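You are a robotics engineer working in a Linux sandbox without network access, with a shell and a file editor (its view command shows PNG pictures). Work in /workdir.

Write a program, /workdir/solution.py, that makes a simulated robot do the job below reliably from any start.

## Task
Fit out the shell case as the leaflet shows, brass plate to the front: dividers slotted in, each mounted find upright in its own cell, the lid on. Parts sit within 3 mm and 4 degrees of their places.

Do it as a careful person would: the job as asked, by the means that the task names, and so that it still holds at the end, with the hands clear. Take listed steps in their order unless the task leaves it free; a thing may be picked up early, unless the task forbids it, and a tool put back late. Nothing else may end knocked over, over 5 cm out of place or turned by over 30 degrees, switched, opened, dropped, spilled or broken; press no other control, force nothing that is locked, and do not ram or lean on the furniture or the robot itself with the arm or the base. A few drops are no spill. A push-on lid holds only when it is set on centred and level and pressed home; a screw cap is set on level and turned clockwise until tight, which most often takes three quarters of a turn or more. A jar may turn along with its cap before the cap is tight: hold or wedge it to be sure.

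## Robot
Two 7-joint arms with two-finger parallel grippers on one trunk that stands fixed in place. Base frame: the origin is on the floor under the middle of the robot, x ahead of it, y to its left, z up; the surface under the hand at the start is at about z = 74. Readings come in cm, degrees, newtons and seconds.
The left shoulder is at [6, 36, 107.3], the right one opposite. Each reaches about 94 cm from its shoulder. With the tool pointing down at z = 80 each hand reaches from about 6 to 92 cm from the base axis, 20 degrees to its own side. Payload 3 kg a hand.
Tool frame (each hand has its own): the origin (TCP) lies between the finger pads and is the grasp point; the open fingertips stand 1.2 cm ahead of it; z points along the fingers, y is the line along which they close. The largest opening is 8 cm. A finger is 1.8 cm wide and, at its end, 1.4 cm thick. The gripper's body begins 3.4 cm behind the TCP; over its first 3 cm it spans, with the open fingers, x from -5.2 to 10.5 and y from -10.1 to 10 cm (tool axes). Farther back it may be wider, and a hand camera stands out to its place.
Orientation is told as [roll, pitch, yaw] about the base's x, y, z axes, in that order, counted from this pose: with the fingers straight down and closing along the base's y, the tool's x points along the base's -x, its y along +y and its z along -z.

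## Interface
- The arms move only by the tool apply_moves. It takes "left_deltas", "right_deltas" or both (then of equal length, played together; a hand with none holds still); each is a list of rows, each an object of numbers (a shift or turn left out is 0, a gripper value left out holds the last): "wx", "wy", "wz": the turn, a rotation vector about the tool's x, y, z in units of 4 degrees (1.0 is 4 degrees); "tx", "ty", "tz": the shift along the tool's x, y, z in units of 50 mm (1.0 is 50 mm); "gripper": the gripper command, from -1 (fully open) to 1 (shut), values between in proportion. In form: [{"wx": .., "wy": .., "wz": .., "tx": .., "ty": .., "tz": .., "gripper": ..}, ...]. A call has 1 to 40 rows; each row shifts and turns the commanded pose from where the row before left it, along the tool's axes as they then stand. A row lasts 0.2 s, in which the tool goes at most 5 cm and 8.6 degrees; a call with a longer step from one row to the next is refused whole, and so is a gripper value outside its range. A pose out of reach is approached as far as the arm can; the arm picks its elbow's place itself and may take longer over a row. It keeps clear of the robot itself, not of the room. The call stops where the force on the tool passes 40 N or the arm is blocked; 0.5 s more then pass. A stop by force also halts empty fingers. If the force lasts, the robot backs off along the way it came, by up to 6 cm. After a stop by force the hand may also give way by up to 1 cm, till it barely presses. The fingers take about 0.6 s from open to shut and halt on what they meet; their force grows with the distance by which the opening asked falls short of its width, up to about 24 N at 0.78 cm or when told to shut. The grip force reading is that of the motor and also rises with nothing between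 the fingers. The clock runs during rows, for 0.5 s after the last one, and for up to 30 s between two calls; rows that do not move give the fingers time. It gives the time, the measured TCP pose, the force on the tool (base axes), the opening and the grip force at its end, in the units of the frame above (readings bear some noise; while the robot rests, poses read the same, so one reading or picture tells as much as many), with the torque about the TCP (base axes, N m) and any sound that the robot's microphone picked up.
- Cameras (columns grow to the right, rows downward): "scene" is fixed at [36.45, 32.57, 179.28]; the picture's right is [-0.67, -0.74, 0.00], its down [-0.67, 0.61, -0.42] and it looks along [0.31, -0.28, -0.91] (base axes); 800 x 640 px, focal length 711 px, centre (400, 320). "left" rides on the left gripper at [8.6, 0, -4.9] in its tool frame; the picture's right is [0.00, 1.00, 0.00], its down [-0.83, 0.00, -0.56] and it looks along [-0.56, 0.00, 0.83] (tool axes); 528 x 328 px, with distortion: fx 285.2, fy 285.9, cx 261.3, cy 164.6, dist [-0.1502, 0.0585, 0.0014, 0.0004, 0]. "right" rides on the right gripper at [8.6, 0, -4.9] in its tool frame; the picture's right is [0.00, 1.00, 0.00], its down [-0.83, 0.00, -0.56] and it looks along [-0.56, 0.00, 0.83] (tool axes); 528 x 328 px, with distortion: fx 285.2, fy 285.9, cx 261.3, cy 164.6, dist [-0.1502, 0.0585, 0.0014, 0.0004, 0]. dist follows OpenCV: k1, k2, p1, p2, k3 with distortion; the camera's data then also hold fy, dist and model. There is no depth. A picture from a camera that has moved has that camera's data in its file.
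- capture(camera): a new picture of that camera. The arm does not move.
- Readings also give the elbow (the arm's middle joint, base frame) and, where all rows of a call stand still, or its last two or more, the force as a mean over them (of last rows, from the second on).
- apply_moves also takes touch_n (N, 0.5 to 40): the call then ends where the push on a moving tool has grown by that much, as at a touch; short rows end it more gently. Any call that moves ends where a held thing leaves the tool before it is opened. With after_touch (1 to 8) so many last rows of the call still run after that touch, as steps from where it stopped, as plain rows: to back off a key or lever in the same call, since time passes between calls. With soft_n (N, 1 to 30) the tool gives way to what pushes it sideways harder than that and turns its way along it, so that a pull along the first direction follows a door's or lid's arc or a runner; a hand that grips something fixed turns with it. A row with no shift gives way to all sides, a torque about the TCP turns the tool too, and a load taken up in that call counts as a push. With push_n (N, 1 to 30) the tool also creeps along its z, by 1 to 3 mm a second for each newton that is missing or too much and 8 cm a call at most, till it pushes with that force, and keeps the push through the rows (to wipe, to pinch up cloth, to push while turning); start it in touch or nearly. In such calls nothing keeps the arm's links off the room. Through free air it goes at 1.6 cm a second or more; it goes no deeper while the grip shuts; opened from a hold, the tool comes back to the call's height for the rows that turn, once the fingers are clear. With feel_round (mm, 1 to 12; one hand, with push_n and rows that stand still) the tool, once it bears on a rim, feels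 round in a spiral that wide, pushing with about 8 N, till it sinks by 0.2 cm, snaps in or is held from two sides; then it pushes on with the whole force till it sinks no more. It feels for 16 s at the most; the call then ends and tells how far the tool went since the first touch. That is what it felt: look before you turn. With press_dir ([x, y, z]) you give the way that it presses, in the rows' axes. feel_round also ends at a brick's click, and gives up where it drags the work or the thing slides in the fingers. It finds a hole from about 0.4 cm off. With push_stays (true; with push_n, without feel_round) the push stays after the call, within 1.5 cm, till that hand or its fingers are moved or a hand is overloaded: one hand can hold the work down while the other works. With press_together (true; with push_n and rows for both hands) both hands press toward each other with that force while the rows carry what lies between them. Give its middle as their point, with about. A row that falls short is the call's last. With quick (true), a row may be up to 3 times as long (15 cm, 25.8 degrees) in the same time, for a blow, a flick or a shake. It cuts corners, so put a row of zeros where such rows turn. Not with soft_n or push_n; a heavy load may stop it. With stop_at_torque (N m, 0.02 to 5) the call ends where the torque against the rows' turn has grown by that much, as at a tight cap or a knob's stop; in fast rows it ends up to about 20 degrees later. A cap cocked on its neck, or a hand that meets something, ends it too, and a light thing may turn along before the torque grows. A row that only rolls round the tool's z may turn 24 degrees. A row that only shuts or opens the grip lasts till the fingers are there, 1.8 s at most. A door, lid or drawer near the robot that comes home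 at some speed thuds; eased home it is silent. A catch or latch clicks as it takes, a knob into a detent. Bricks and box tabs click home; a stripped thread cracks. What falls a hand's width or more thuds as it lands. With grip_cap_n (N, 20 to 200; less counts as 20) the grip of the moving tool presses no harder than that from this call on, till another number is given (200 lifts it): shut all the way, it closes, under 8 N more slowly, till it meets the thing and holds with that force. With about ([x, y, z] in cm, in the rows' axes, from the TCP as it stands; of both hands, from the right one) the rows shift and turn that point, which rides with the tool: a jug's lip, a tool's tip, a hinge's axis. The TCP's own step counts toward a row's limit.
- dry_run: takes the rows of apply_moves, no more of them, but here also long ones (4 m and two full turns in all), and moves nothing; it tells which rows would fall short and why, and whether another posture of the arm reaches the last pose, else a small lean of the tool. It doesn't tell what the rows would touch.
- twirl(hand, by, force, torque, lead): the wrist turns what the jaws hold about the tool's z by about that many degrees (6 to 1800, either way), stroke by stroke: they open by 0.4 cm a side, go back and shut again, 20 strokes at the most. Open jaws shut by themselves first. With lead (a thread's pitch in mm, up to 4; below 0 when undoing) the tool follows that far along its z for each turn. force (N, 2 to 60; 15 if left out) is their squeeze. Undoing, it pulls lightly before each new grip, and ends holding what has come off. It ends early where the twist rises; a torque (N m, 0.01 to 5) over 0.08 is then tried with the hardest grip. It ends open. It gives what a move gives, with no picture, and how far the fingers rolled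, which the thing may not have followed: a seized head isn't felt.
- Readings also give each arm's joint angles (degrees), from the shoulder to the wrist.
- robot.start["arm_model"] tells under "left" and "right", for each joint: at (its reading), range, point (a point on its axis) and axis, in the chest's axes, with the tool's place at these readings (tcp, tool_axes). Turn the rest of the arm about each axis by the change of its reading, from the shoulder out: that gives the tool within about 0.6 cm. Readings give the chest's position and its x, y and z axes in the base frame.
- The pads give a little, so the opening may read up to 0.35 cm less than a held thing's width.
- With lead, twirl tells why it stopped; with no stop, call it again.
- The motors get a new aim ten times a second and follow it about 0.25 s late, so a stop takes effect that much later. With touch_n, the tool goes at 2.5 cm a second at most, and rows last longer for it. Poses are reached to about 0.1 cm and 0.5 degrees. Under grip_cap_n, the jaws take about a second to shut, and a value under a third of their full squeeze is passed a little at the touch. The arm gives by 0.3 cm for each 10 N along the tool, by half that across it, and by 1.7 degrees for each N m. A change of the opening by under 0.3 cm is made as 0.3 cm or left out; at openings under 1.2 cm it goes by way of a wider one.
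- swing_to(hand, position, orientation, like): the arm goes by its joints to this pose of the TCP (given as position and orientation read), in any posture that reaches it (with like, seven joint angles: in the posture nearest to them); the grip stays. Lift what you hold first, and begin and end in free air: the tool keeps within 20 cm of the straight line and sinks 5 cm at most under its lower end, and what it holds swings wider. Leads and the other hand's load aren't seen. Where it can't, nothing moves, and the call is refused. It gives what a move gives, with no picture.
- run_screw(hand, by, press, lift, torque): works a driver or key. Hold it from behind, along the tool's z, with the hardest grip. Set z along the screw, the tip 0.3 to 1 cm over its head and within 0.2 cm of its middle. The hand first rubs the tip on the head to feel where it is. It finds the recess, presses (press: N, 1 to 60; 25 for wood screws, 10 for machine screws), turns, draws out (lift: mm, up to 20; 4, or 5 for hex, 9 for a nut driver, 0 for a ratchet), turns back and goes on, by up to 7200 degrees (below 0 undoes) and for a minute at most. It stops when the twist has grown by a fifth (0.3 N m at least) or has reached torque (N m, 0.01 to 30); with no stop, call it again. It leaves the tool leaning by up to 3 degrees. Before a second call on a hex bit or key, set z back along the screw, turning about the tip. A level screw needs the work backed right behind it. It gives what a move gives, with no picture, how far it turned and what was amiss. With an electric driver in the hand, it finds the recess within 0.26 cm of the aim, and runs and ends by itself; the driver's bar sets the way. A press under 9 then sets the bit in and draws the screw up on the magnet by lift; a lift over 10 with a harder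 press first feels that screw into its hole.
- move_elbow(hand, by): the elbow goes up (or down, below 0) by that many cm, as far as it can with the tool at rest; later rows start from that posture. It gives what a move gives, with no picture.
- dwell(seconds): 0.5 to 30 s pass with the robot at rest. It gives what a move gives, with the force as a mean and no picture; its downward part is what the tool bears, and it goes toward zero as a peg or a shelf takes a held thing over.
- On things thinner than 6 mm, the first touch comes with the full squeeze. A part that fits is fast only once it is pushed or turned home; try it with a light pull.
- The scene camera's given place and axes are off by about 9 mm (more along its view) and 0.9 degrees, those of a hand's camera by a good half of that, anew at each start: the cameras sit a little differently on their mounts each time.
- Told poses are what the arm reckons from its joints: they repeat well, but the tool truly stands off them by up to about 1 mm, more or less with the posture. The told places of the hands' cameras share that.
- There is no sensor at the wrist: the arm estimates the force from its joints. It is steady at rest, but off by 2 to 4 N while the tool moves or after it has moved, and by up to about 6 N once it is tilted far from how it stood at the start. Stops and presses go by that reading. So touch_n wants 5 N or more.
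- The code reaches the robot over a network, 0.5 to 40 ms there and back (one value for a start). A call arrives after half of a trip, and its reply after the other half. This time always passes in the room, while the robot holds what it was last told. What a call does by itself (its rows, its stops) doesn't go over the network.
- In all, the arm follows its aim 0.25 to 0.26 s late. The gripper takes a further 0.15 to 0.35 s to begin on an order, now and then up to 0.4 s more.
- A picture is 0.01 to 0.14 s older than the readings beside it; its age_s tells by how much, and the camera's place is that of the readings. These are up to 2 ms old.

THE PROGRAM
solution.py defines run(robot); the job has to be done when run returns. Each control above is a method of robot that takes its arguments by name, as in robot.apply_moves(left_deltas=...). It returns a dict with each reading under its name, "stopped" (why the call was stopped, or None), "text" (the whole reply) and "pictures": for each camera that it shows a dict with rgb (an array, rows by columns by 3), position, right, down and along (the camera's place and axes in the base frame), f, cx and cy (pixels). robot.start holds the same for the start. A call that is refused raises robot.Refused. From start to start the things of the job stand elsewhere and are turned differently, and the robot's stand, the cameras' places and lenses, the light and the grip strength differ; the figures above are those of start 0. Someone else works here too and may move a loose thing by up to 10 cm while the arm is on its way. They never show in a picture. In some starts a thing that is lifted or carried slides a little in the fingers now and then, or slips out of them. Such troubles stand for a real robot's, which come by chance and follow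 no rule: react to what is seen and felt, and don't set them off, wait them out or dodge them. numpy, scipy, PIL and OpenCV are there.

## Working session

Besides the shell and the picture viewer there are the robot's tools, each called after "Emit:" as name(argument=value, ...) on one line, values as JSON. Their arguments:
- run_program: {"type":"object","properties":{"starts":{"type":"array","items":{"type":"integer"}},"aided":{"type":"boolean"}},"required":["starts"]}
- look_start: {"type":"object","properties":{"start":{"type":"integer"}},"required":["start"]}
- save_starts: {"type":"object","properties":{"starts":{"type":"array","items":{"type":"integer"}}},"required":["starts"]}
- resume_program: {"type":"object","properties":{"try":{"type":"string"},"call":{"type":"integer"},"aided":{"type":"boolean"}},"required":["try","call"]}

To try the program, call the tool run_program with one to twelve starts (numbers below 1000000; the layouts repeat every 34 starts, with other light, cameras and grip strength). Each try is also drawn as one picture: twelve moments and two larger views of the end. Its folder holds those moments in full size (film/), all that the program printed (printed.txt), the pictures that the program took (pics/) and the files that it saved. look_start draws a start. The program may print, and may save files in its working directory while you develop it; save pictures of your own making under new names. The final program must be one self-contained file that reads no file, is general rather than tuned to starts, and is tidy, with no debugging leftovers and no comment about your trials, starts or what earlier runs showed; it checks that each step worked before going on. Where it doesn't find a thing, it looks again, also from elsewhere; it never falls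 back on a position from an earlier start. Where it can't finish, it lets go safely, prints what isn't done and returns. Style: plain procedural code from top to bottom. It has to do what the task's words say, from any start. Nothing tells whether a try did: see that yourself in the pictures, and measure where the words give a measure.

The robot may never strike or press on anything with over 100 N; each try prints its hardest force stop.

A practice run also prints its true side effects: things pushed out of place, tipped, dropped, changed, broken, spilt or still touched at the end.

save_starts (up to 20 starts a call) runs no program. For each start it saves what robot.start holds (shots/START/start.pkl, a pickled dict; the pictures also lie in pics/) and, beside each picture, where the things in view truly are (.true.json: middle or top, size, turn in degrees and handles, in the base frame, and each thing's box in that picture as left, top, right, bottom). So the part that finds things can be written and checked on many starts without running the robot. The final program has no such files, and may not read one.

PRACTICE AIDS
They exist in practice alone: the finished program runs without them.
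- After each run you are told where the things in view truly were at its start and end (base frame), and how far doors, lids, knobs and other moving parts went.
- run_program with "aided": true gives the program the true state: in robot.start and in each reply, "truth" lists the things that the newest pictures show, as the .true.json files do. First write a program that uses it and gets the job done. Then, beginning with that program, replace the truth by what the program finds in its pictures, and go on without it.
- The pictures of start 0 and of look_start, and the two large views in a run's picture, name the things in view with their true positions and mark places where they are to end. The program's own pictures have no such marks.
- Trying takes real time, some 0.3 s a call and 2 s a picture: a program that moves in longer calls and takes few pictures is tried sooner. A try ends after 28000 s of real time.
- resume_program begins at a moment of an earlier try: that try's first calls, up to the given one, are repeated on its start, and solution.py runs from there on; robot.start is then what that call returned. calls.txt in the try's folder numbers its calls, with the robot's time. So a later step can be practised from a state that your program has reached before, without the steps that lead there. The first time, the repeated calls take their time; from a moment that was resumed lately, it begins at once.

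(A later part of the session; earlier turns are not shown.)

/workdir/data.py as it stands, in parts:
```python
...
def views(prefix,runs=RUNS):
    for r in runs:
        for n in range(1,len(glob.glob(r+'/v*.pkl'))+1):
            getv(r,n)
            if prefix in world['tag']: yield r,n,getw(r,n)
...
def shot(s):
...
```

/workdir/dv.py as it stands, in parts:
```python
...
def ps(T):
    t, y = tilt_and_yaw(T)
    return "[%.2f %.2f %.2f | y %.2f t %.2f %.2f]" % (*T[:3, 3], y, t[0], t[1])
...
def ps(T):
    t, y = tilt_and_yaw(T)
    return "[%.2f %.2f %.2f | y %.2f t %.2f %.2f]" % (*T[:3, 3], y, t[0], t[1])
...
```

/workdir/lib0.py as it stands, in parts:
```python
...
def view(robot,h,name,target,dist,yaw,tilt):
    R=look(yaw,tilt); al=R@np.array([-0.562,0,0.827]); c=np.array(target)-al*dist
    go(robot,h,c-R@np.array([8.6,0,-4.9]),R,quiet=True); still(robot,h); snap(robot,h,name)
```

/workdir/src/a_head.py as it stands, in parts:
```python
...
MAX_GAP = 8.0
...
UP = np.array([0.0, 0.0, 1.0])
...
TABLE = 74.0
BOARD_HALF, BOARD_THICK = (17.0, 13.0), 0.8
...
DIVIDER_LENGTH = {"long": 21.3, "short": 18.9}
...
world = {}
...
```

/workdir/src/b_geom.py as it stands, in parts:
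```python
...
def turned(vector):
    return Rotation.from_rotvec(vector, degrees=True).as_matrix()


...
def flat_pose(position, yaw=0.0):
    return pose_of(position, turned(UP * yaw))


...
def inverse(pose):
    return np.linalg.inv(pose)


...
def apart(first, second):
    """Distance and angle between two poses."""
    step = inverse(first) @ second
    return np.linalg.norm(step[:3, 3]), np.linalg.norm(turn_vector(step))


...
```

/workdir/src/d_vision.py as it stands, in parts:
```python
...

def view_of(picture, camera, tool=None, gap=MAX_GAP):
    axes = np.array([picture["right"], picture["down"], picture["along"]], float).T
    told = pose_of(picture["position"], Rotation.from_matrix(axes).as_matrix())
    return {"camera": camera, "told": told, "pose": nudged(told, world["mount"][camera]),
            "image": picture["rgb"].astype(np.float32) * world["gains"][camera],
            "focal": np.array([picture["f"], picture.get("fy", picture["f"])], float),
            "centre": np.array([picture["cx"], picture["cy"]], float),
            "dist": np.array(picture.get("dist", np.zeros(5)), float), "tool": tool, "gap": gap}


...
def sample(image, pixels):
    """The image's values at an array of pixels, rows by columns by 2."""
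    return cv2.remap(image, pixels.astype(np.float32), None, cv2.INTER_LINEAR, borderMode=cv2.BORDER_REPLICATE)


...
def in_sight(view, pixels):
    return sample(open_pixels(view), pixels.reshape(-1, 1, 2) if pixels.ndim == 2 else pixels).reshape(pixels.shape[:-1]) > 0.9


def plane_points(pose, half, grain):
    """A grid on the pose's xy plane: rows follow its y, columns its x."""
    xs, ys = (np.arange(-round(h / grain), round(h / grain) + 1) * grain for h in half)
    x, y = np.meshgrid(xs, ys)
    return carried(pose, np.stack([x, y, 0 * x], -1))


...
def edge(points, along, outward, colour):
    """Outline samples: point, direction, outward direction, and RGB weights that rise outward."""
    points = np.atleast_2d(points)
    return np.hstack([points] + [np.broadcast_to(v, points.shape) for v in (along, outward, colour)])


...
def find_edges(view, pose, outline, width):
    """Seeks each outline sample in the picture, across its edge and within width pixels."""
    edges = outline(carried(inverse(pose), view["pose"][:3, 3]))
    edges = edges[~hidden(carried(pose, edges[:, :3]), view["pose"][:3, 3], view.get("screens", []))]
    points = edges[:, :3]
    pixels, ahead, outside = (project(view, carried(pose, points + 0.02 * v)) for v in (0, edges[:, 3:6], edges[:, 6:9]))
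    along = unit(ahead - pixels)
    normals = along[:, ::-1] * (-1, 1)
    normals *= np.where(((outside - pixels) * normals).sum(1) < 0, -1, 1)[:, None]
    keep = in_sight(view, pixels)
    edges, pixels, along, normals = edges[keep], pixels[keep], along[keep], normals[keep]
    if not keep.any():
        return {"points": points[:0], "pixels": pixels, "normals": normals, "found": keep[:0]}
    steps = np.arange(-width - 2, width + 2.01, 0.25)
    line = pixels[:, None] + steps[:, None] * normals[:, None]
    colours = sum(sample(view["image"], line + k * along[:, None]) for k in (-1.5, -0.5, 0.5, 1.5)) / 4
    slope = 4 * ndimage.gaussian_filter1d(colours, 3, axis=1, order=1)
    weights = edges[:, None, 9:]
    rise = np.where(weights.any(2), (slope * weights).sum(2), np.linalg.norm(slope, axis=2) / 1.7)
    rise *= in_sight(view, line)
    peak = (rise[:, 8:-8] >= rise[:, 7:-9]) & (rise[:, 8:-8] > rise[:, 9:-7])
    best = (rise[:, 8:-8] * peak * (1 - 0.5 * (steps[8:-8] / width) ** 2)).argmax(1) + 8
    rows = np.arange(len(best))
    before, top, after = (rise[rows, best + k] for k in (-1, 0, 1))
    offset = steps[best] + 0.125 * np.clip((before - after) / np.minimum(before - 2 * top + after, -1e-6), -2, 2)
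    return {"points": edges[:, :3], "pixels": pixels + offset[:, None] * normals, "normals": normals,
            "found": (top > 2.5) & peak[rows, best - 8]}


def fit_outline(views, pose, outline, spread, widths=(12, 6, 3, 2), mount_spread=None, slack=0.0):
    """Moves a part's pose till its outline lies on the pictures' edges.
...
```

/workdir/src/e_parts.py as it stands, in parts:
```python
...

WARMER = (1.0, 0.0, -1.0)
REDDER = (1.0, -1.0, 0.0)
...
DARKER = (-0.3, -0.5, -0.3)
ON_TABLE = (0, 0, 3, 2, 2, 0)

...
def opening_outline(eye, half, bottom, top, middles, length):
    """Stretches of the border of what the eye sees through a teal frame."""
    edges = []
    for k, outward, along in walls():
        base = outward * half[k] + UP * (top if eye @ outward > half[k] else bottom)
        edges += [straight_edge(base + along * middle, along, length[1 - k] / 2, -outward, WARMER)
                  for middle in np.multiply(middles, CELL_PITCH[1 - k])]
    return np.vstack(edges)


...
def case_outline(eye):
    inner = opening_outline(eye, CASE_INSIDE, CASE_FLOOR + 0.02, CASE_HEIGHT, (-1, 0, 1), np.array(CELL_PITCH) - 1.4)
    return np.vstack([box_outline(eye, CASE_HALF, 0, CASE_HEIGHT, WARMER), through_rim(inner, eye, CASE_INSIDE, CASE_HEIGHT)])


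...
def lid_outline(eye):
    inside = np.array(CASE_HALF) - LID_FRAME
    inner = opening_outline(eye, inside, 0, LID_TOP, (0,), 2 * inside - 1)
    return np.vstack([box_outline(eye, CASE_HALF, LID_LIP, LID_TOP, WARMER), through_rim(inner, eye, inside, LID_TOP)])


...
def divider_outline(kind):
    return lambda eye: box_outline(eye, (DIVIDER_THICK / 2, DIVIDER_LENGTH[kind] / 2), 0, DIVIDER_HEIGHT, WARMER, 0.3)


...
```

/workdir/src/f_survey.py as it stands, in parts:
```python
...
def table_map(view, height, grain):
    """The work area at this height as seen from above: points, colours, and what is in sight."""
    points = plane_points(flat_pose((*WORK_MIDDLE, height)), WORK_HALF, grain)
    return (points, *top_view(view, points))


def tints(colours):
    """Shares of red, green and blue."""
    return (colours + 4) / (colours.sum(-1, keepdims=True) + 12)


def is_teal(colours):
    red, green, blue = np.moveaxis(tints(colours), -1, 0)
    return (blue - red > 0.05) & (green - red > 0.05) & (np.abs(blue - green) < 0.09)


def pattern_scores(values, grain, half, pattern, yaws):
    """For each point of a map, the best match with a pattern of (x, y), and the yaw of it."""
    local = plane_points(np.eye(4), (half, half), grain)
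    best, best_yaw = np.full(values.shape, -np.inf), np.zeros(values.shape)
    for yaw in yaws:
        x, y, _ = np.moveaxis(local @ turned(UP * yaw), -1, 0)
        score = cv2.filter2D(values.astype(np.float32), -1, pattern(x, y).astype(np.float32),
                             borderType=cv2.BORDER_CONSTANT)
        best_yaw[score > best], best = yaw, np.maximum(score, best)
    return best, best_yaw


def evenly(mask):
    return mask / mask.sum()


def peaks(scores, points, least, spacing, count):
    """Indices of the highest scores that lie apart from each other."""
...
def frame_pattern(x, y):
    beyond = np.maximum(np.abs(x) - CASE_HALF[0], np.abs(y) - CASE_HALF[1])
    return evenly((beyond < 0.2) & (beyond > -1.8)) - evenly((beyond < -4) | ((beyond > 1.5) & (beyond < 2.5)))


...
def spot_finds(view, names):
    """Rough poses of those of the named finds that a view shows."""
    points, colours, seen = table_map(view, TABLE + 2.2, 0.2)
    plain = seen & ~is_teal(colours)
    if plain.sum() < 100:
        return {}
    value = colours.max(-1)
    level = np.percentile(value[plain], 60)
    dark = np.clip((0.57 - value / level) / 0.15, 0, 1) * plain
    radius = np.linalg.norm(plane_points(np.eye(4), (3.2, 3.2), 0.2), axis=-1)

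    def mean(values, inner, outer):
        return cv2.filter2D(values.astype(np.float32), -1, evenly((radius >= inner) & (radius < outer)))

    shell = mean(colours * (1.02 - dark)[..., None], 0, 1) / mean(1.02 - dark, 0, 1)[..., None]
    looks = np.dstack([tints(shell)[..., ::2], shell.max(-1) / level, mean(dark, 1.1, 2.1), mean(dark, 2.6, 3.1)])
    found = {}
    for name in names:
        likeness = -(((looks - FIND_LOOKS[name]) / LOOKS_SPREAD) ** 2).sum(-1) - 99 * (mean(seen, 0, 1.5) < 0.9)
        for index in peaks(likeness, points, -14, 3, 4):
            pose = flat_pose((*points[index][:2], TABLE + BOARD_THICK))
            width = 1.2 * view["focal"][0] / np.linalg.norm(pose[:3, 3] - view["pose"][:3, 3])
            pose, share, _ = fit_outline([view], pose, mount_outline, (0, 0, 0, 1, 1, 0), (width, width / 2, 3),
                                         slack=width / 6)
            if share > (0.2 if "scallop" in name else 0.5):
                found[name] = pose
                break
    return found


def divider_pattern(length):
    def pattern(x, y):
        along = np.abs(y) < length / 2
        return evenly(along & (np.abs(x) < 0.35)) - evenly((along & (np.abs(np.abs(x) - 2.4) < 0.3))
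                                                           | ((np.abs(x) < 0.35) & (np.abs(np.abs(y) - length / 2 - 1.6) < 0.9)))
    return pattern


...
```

View /workdir/v/a.png

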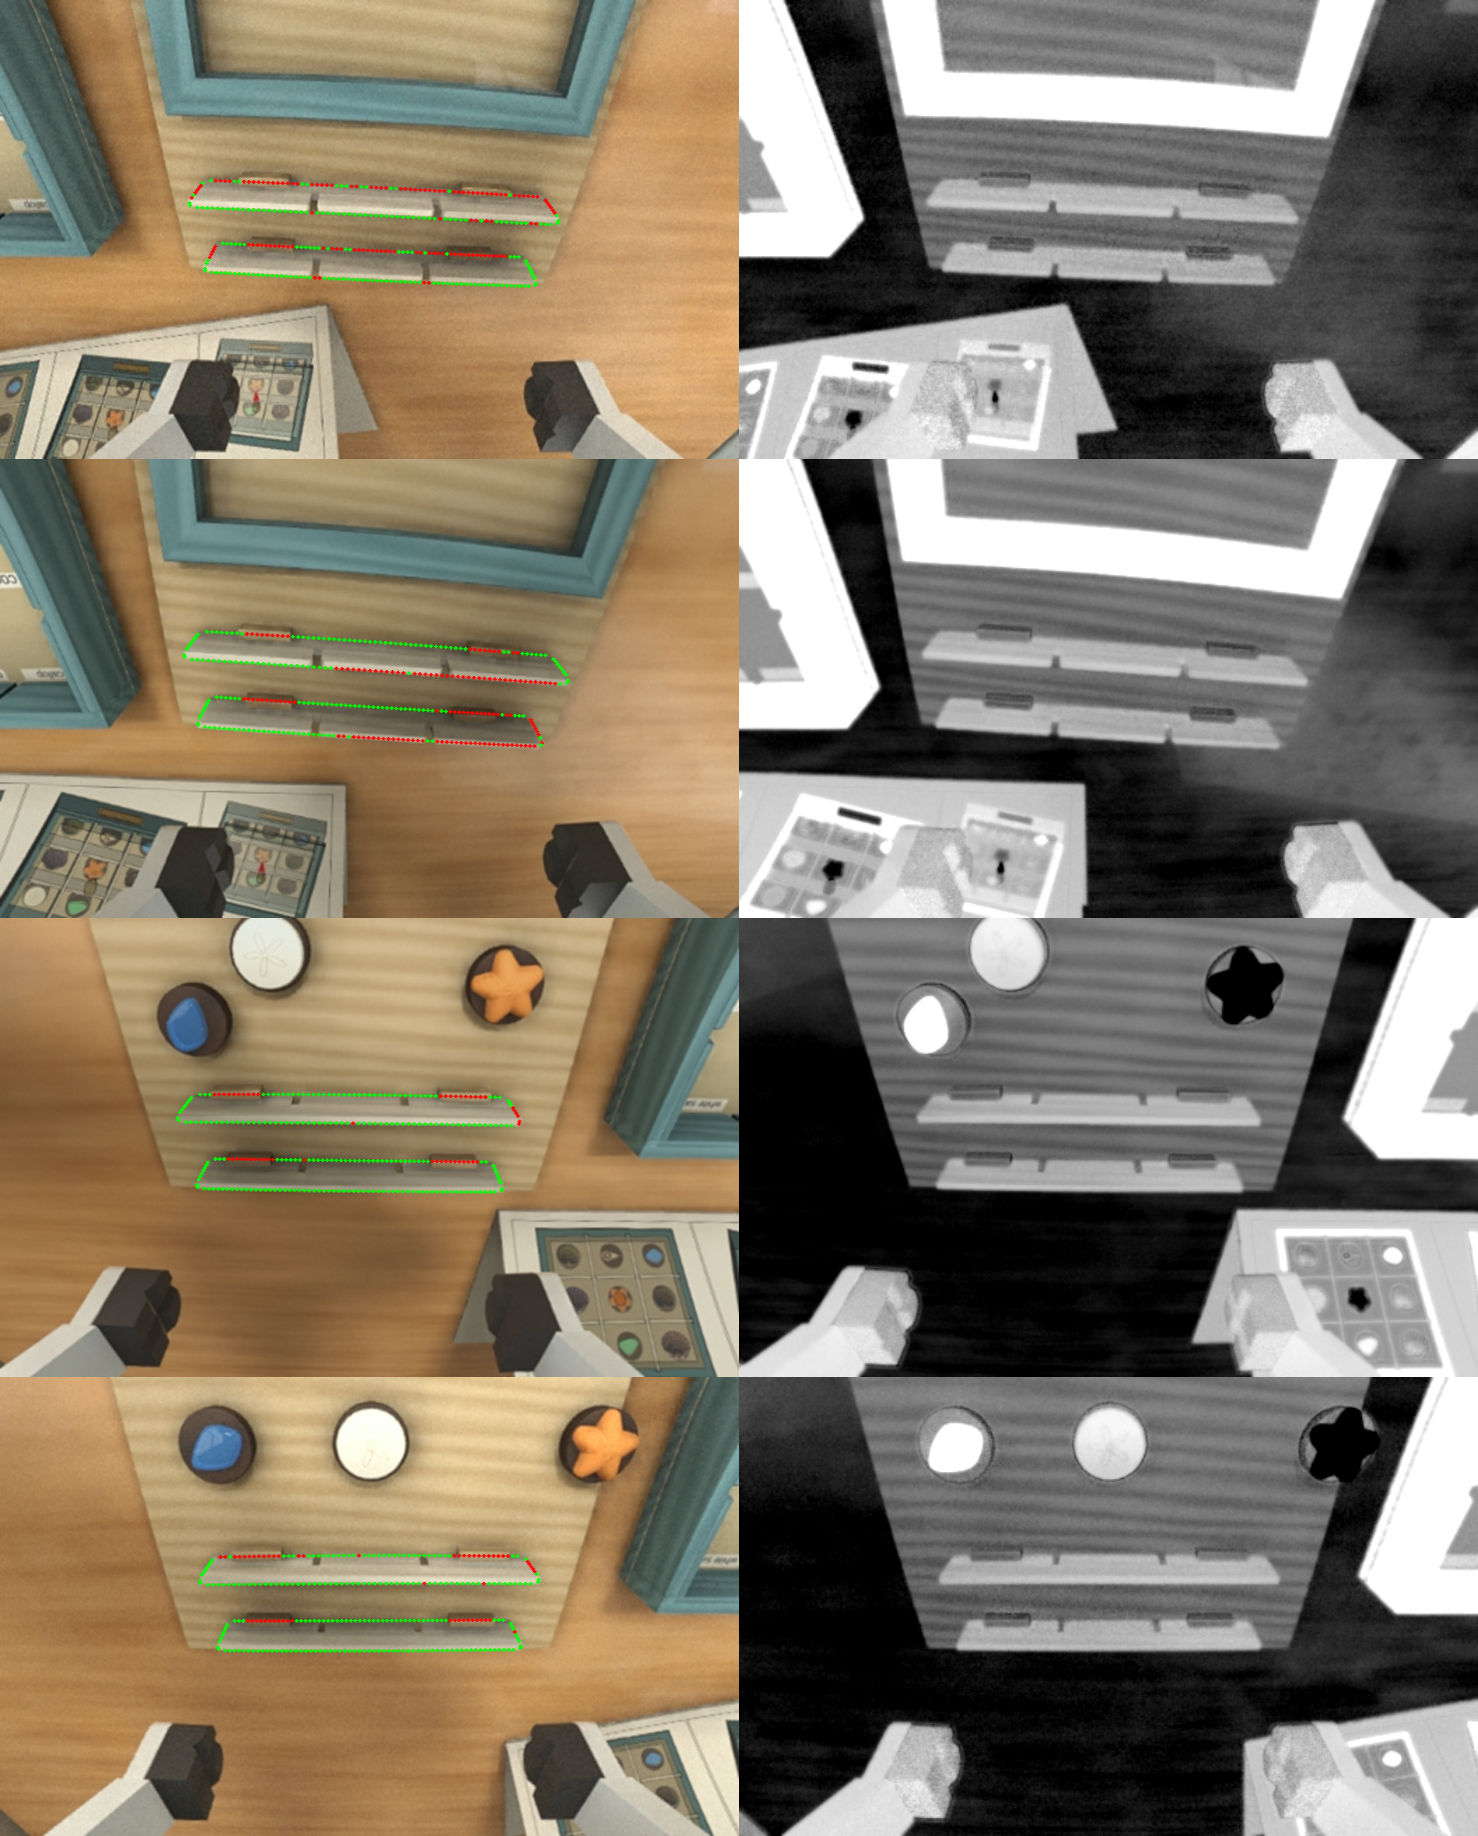

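```bash
cd /workdir && python3 - <<'E'
s=open('src/d_vision.py').read()
s=s.replace('''def view_of(picture, camera, tool=None, gap=MAX_GAP):
''','''def tints(colours):
    """Shares of red, green and blue."""
    return (colours + 4) / (colours.sum(-1, keepdims=True) + 12)


def warmth(colours):
    return tints(colours) @ np.float32([1, 0, -1])


def view_of(picture, camera, tool=None, gap=MAX_GAP):
''')
s=s.replace('''outward direction, and RGB weights that rise outward."""''','''outward direction, and the colour that rises outward."""''')
s=s.replace('''    colours = sum(sample(view["image"], line + k * along[:, None]) for k in (-1.5, -0.5, 0.5, 1.5)) / 4
    slope = 4 * ndimage.gaussian_filter1d(colours, 3, axis=1, order=1)
    weights = edges[:, None, 9:]
    rise = np.where(weights.any(2), (slope * weights).sum(2), np.linalg.norm(slope, axis=2) / 1.7)
    rise *= in_sight(view, line)
''','''    colours = sum(sample(view["image"], line + k * along[:, None]) for k in (-1.5, -0.5, 0.5, 1.5)) / 4
    values = (np.dstack([colours, 400 * warmth(colours)]) * edges[:, None, 9:]).sum(2)
    rise = 4 * ndimage.gaussian_filter1d(values, 3, axis=1, order=1) * in_sight(view, line)
''')
open('src/d_vision.py','w').write(s)
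s=open('src/e_parts.py').read()
i=s.index('WARMER = '); j=s.index('ON_TABLE')
s=s[:i]+'''# Weights of red, green, blue and warmth that rise across an edge.
LESS_TEAL = (1.0, 0.0, -1.0, 0.0)
WARMER = (0.0, 0.0, 0.0, 1.0)
GREENER = (-0.5, 1.0, -0.5, 0.0)
LESS_BLUE = (0.0, 0.0, -1.0, 0.0)
BRIGHTER = (0.4, 0.4, 0.2, 0.0)
DARKER = (-0.3, -0.5, -0.3, 0.0)
'''+s[j:]
s=s.replace('length[1 - k] / 2, -outward, WARMER)','length[1 - k] / 2, -outward, LESS_TEAL)').replace('CASE_HEIGHT, WARMER)','CASE_HEIGHT, LESS_TEAL)').replace('LID_TOP, WARMER)','LID_TOP, LESS_TEAL)').replace('REDDER','WARMER')
open('src/e_parts.py','w').write(s)
s=open('src/f_survey.py').read()
s=s.replace('''def tints(colours):
    """Shares of red, green and blue."""
    return (colours + 4) / (colours.sum(-1, keepdims=True) + 12)


''','')
i=s.index('def pattern_scores'); j=s.index('def evenly')
s=s[:i]+'''def pattern_scores(values, grain, half, patterns, yaws):
    """For each point of a map, how well it matches all patterns of (x, y) at best, and at which yaw."""
    local = plane_points(np.eye(4), (half, half), grain)
    best, best_yaw = np.full(values.shape, -np.inf), np.zeros(values.shape)
    for yaw in yaws:
        x, y, _ = np.moveaxis(local @ turned(UP * yaw), -1, 0)
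        score = np.min([cv2.filter2D(values.astype(np.float32), -1, pattern.astype(np.float32),
                                     borderType=cv2.BORDER_CONSTANT) for pattern in patterns(x, y)], 0)
        best_yaw[score > best], best = yaw, np.maximum(score, best)
    return best, best_yaw


'''+s[j:]
s=s.replace('return evenly((beyond < 0.2) & (beyond > -1.8)) - evenly((beyond < -4) | ((beyond > 1.5) & (beyond < 2.5)))','return [evenly((beyond < 0.2) & (beyond > -1.8)) - evenly((beyond < -4) | ((beyond > 1.5) & (beyond < 2.5)))]')
i=s.index('def divider_pattern')
s=s[:i]+'''def pixels_for(view, pose, length):
    return length * view["focal"][0] / np.linalg.norm(pose[:3, 3] - view["pose"][:3, 3])


def spot_dividers(view, kind):
    """Poses of the dividers of a kind that stand upright in a view."""
    half = DIVIDER_LENGTH[kind] / 2

    def patterns(x, y):
        line, ends = (np.abs(x) < 0.35) & (np.abs(y) < half), (np.abs(x) < 0.35) & (np.abs(np.abs(y) - half - 1.2) < 0.9)
        return [evenly(line) - 0.7 * evenly((np.abs(y) < half) & (np.abs(x - side) < 0.3)) - 0.3 * evenly(ends)
                for side in (-2.4, 2.4)]

    points, colours, seen = table_map(view, TABLE + 2.4, 0.25)
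    grey = np.where(seen, np.clip((0.125 - warmth(colours)) / 0.04, 0, 1) * (warmth(colours) > 0), 0.5)
    scores, yaws = pattern_scores(grey - 0.5, 0.25, 14, patterns, np.arange(-90, 90, 2.0))
    found = []
    for index in peaks(scores, points, 0.5, 3.5, 14):
        pose = flat_pose((*points[index][:2], TABLE + BOARD_THICK), yaws[index])
        if all(abs((inverse(other) @ pose)[0, 3]) > 2.5 or apart(other, pose)[0] > 2 * half for other in found):
            width = pixels_for(view, pose, 1.2)
            pose, share, _ = fit_outline([view], pose, divider_outline(kind), (0, 0, 2, 1, 1, 0), (width, width / 2, 3, 2))
            print(kind, scores[index].round(2), ps(pose), round(share, 2))
            if share > 0.6:
                found.append(pose)
    return found


def board_pattern(x, y):
    beyond = np.maximum(np.abs(x) - BOARD_HALF[0], np.abs(y) - BOARD_HALF[1])
    return [evenly((beyond < 0) & (beyond > -2)) - evenly((beyond > 0) & (beyond < 2))]


def spot_boards(view):
    """Poses of the pale boards in a view."""
    points, colours, seen = table_map(view, TABLE + BOARD_THICK, 0.4)
    pale = np.clip((0.21 - warmth(colours)) / 0.03, -1, 1) * (seen & (warmth(colours) > 0.1))
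    scores, yaws = pattern_scores(pale, 0.4, 25, board_pattern, np.arange(-90, 90, 2.0))
    poses = [flat_pose((*points[index][:2], TABLE), yaws[index]) for index in peaks(scores, points, 0.6, 20, 2)]
    fits = [fit_outline([view], pose, board_outline, ON_TABLE) for pose in poses]
    return [pose for pose, share, _ in fits if share > 0.4]
'''
s=s.replace('''width = 1.2 * view["focal"][0] / np.linalg.norm(pose[:3, 3] - view["pose"][:3, 3])
            pose, share, _ = fit_outline([view], pose, mount_outline''','''width = pixels_for(view, pose, 1.2)
            pose, share, _ = fit_outline([view], pose, mount_outline''')
open('src/f_survey.py','w').write(s)
E
cat > t11.py <<'E'
from data import *
import time
for r,n,v in views('overview'):
    kind=world['tag'].split()[0]; T=world['T0']
    print(r,n,world['tag'],[(t['centre'][:2],t['yaw']+90) for t in T if kind+' div' in t['name'] or (kind=='overview' and 'shell board' in t['name'])])
    t0=time.process_time()
    if kind=='overview':
        for b in spot_boards(v): print('   board',ps(b),fit_outline([v],b,board_outline,ON_TABLE,(2,))[1])
        kind='short'
    spot_dividers(v,kind)
print(time.process_time()-t0)
for s in (4,12,22,35):
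    v,T=shot(s); print(s,[(t['centre'][:2],t['yaw']+90) for t in T if ' div' in t['name'] or 'board' in t['name']],[ps(b) for b in spot_boards(v)]); spot_dividers(v,'long'); spot_dividers(v,'short')
E
python3 t11.py | sed 's/ 74.80 | / /; s/t 0.00 0.00//g'
```

```text
runs/010_start16 7 overview [([72.8, -23.5], 0.0)]Traceback (most recent call last):
  File "/workdir/t11.py", line 8, in <module>
    for b in spot_boards(v): print('   board',ps(b),fit_outline([v],b,board_outline,ON_TABLE,(2,))[1])
             ~~~~~~~~~~~^^^
  File "/workdir/src/f_survey.py", line 131, in spot_boards
    fits = [fit_outline([view], pose, board_outline, ON_TABLE) for pose in poses]
            ~~~~~~~~~~~^^^^^^^^^^^^^^^^^^^^^^^^^^^^^^^^^^^^^^^
  File "/workdir/src/d_vision.py", line 160, in fit_outline
    sought = [find_edges(view, nudged(pose, values[:6]), outline, width) for view in views]
              ~~~~~~~~~~^^^^^^^^^^^^^^^^^^^^^^^^^^^^^^^^^^^^^^^^^^^^^^^^
  File "/workdir/src/d_vision.py", line 113, in find_edges
    edges = outline(carried(inverse(pose), view["pose"][:3, 3]))
  File "/workdir/src/e_parts.py", line 75, in board_outline
    return box_outline(eye, BOARD_HALF, 0, BOARD_THICK, WARMER, 0.8)
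  File "/workdir/src/e_parts.py", line 25, in box_outline
    edges.append(straight_edge(outward * half[k] + UP * (bottom if facing else top), along,
                 ~~~~~~~~~~~~~^^^^^^^^^^^^^^^^^^^^^^^^^^^^^^^^^^^^^^^^^^^^^^^^^^^^^^^^^^^^^
                               max(half[1 - k] - 0.4, 0.4 * half[1 - k]), outward, colour, spacing))
                               ^^^^^^^^^^^^^^^^^^^^^^^^^^^^^^^^^^^^^^^^^^^^^^^^^^^^^^^^^^^^^^^^^^^^
  File "/workdir/src/d_vision.py", line 96, in straight_edge
    return edge(np.asarray(middle, float) + np.outer(steps, along), along, outward, colour)
  File "/workdir/src/d_vision.py", line 91, in edge
    return np.hstack([points] + [np.broadcast_to(v, points.shape) for v in (along, outward, colour)])
                                 ~~~~~~~~~~~~~~~^^^^^^^^^^^^^^^^^
    return _broadcast_to(array, shape, subok=subok, readonly=True)
    it = np.nditer(
        (array,), flags=['multi_index', 'refs_ok', 'zerosize_ok'] + extras,
        op_flags=['readonly'], itershape=shape, order='C')
ValueError: operands could not be broadcast together with remapped shapes [original->remapped]: (4,)  and requested shape (32,3)
```

```bash
cd /workdir && ls && cat mk.sh && cat src/a_head.py src/b_geom.py src/c_motion.py
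```

```text
__pycache__
cam.py
data.py
dv.py
e1.py
e2.py
e3.py
e4.py
e5.py
e6.py
fit0.py
lf.py
lib0.py
m0_left.npy
m0_right.npy
mk.sh
mont.py
old_case_part.txt
p.py
pics
runs
shots
solution.py
src
start0
t1.py
t10.py
t11.py
t12.py
t13.py
t14.py
t2.py
t3.py
t4.py
t5.py
t6.py
t7.py
t8.py
t9.py
tr.py
v
#!/bin/bash
# usage: mk.sh experiment.py
cd /workdir; cat src/[a-z]_*.py src/dbg.py "$@" > solution.py; python3 -m py_compile solution.py
"""Fits out the shell case: long dividers, short dividers, nine mounted finds, lid.

Lengths are in cm and angles in degrees. A pose is a 4 x 4 matrix in the base frame. A part's
origin is the middle of its underside; the case's x axis points away from its brass plate.
"""
import cv2
import numpy as np
from scipy import ndimage
from scipy.spatial.transform import Rotation

# The robot.
SHOULDER = {"left": np.array([6.0, 36.0, 107.3]), "right": np.array([6.0, -36.0, 107.3])}
SIDE = {"left": 1, "right": -1}
OTHER = {"left": "right", "right": "left"}
ARM_LENGTH = 71.9
WRIST_BACK, WRIST_ASIDE = 20.7, 8.8
WRIST_MIDDLE, WRIST_SWING = 45.0, 147.0
FINGERTIP = 1.2
MAX_GAP = 8.0
CAMERA_PLACE = np.array([8.6, 0.0, -4.9])
CAMERA_AXIS = np.array([-0.562, 0.0, 0.827])
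TOOL_DOWN = np.diag([-1.0, 1.0, -1.0])
UP = np.array([0.0, 0.0, 1.0])

# The parts.
TABLE = 74.0
BOARD_HALF, BOARD_THICK = (17.0, 13.0), 0.8
CASE_HALF, CASE_INSIDE, CASE_HEIGHT, CASE_FLOOR = (10.3, 11.5), (9.1, 10.3), 4.6, 1.2
CELL_PITCH = (6.2, 7.0)
LABEL_AHEAD, LABEL_HALF = 2.3, (0.44, 2.9)
DIVIDER_LENGTH = {"long": 21.3, "short": 18.9}
DIVIDER_THICK, DIVIDER_HEIGHT = 0.4, 2.6
MOUNT_RADIUS, MOUNT_HEIGHT = 1.9, 1.2
LID_LIP, LID_TOP, LID_FRAME, KNOB_TOP = 0.6, 1.4, 1.9, 3.4
FELT = np.array([170.0, 157.0, 122.0])

# The leaflet's plan: where the dividers stand, and the finds from the far left to the near right.
SLOTS = [("long", (3.1, 0.0), 0.0), ("long", (-3.1, 0.0), 0.0), ("short", (0.0, 3.5), 90.0), ("short", (0.0, -3.5), 90.0)]
FINDS = ["pink scallop", "green sea glass", "white sand dollar",
         "brown cockle", "orange starfish", "purple scallop",
         "blue sea glass", "beige whelk", "yellow cockle"]

# Per find: red and blue share and brightness of the shell, dark share near it and farther out.
FIND_LOOKS = {"pink scallop": (0.45, 0.26, 1.13, 0.06, 0), "purple scallop": (0.36, 0.37, 0.75, 0.12, 0),
              "green sea glass": (0.26, 0.30, 0.82, 0.52, 0), "blue sea glass": (0.21, 0.46, 0.90, 0.57, 0),
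              "brown cockle": (0.46, 0.22, 0.71, 0.31, 0), "yellow cockle": (0.45, 0.16, 1.12, 0.25, 0),
              "white sand dollar": (0.35, 0.31, 1.33, 0.15, 0), "orange starfish": (0.50, 0.17, 1.28, 0.28, 0),
              "beige whelk": (0.40, 0.26, 1.08, 0.60, 0)}
LOOKS_SPREAD = (0.02, 0.02, 0.18, 0.11, 0.1)

# The shells, turned as in the leaflet: their rims (half or a fifth of a regular one), where ribs meet.
SHELL_RIM = {
    "green sea glass": ((0.06, -1.63), (0.9, -1.0), (1.25, -0.31), (1.12, 0.08), (-0.02, 1.31), (-0.45, 1.5),
                        (-0.89, 1.06), (-0.99, 0.4), (-0.75, -0.75), (-0.49, -1.43), (-0.26, -1.66)),
    "blue sea glass": ((0.25, -1.4), (0.72, -0.96), (1.09, 0.06), (1.11, 0.47), (0.68, 1.24), (-0.03, 1.66),
                       (-0.82, 0.99), (-1.05, 0.3), (-0.67, -0.56), (0.0, -1.29)),
    "beige whelk": ((0, -1.78), (0.65, -1.22), (0.72, -0.72), (0.1, 1.3), (-0.1, 1.3), (-0.72, -0.72), (-0.65, -1.22)),
    "cockle": ((1.44, 0), (1.33, 0.93), (0.84, 1.48), (0.34, 1.65), (0.11, 1.61), (-0.21, 1.63), (-0.43, 1.49),
               (-0.7, 1.44), (-0.84, 1.24), (-1.12, 1.08), (-1.2, 0.81), (-1.41, 0.57), (-1.39, 0.3), (-1.49, 0)),
    "scallop": ((1.7, 0), (1.68, 0.65), (1.25, 0.8), (0.9, 1.57), (0.5, 1.93), (0, 2.05), (-0.69, 1.88),
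                (-1.41, 1.18), (-1.62, 0.5), (-1.66, 0)),
    "orange starfish": ((1.75, -0.2), (1.75, 0.2), (0.93, 0.68))}
RIM_HEIGHT = 1.4
HINGE = {"scallop": 1.55, "cockle": 1.5}
FIVEFOLD = ("orange starfish", "white sand dollar")
PETAL_ANGLE = 54.0

# What the program knows at the moment; run() fills it.
world = {}


class Trouble(Exception):
    """A step cannot be finished."""


# ---------------------------------------------------------------- geometry

def turned(vector):
    return Rotation.from_rotvec(vector, degrees=True).as_matrix()


def turn_vector(matrix):
    return Rotation.from_matrix(matrix[:3, :3]).as_rotvec(degrees=True)


def pose_of(position=(0, 0, 0), turn=np.eye(3)):
    pose = np.eye(4)
    pose[:3, :3], pose[:3, 3] = turn, position
    return pose


def flat_pose(position, yaw=0.0):
    return pose_of(position, turned(UP * yaw))


def shifted(pose, shift):
    return pose_of(shift) @ pose


def at_height(pose, z):
    return shifted(pose, UP * (z - pose[2, 3]))


def nudged(pose, change):
    """The pose turned by change[:3] and shifted by change[3:] in its own axes."""
    return pose @ pose_of(change[3:], turned(change[:3]))


def inverse(pose):
    return np.linalg.inv(pose)


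def carried(pose, points):
    return np.asarray(points, float) @ pose[:3, :3].T + pose[:3, 3]


def unit(vectors):
    return vectors / np.maximum(np.linalg.norm(vectors, axis=-1, keepdims=True), 1e-9)


def wrapped(angle, period=360.0):
    return (angle + period / 2) % period - period / 2


def heading(vector):
    return np.degrees(np.arctan2(vector[1], vector[0]))


def tilt_and_yaw(turn):
    """Splits a turn into a yaw followed by a tilt about a level axis."""
    axis = turn[:3, 2]
    tilt = unit(np.cross(UP, axis)) * np.degrees(np.arccos(np.clip(axis[2], -1, 1)))
    return tilt, heading(turned(-tilt) @ turn[:3, 0])


def tilt_of(pose):
    return np.degrees(np.arccos(np.clip(pose[2, 2], -1, 1)))


def yaw_of(pose):
    return tilt_and_yaw(pose)[1]


def apart(first, second):
    """Distance and angle between two poses."""
    step = inverse(first) @ second
    return np.linalg.norm(step[:3, 3]), np.linalg.norm(turn_vector(step))


def tool_pose(position, yaw=0.0, lean=0.0):
    """Fingers down; a positive lean about their closing line lifts the camera's side."""
    return pose_of(position, turned(UP * yaw) @ turned([0, lean, 0]) @ TOOL_DOWN)


# ---------------------------------------------------------------- moving the arms

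def reading(hand, name):
    return world["reply"][f"{hand}_{name}"]


def tool_now(hand):
    turn = Rotation.from_euler("xyz", reading(hand, "orientation"), degrees=True).as_matrix()
    return pose_of(reading(hand, "position"), turn @ TOOL_DOWN)


def bearing(hand, position):
    return heading(np.asarray(position) - SHOULDER[hand])


def tool_angles(hand, pose):
    """Tilt and yaw of the tool, the yaw counted the way that the wrist can turn."""
    tilt, yaw = tilt_and_yaw(pose[:3, :3] @ TOOL_DOWN)
    middle = bearing(hand, pose[:3, 3]) - SIDE[hand] * WRIST_MIDDLE
    return tilt, middle + wrapped(yaw - middle)


def spare_reach(hand, pose):
    """How much arm is left at this pose; negative where the arm or the wrist falls short."""
    middle = bearing(hand, pose[:3, 3]) - SIDE[hand] * WRIST_MIDDLE
    if abs(tool_angles(hand, pose)[1] - middle) > WRIST_SWING:
        return -99.0
    axis = pose[:3, 2]
    flange = pose[:3, 3] - WRIST_BACK * axis - SHOULDER[hand]
    along = flange @ axis
    across = np.linalg.norm(flange - along * axis) - WRIST_ASIDE
    return ARM_LENGTH - np.hypot(along, across)


def way_between(hand, start, end, step, turn):
    """Evenly spaced poses from start (left out) to end."""
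    (tilt0, yaw0), (tilt1, yaw1) = tool_angles(hand, start), tool_angles(hand, end)
    shift = end[:3, 3] - start[:3, 3]
    angle = np.hypot(np.linalg.norm(tilt1 - tilt0), yaw1 - yaw0)
    count = int(np.ceil(max(np.linalg.norm(shift) / step, angle / turn, 1)))
    return [pose_of(start[:3, 3] + part * shift,
                    turned(tilt0 + part * (tilt1 - tilt0))
                    @ turned(UP * (yaw0 + part * (yaw1 - yaw0))) @ TOOL_DOWN)
            for part in np.arange(1, count + 1) / count]


def send(hand, rows, **options):
    world["reply"] = world["robot"].apply_moves(**{f"{hand}_deltas": rows}, **options)
    return world["reply"]["stopped"]


def move(hand, *goals, step=4.0, turn=7.0, rest=1, **options):
    """Takes the tool through the goals in straight lines; tells whether it got to the last."""
    way = [world["aim"][hand]]
    for goal in goals:
        way += way_between(hand, way[-1], goal, step, turn)
    way += [way[-1]] * rest
    for first in range(0, len(way) - 1, 40):
        part = way[first:first + 41]
        steps = [inverse(a) @ b for a, b in zip(part, part[1:])]
        rows = [dict(zip(("wx", "wy", "wz", "tx", "ty", "tz"),
                         np.r_[turn_vector(s) / 4, s[:3, 3] / 5].round(6).tolist())) for s in steps]
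        stopped = send(hand, rows, **options)
        distance, angle = apart(part[-1], tool_now(hand))
        if stopped or distance > 0.6 or angle > 2.5:
            world["aim"][hand] = tool_now(hand)
            return False
        world["aim"][hand] = part[-1]
    return True


def settle(hand, goal, within=0.05, tries=4):
    """Corrects what the joints leave over at a goal."""
    for _ in range(tries):
        now = tool_now(hand)
        distance, angle = apart(now, goal)
        if distance < within and angle < 6 * within:
            return
        error = inverse(now) @ goal
        move(hand, nudged(world["aim"][hand], 0.6 * np.r_[turn_vector(error), error[:3, 3]]))


def set_gap(hand, gap, **options):
    send(hand, [{"gripper": float(1 - 2 * gap / MAX_GAP)}] * 3, **options)
    return reading(hand, "finger_gap")
```

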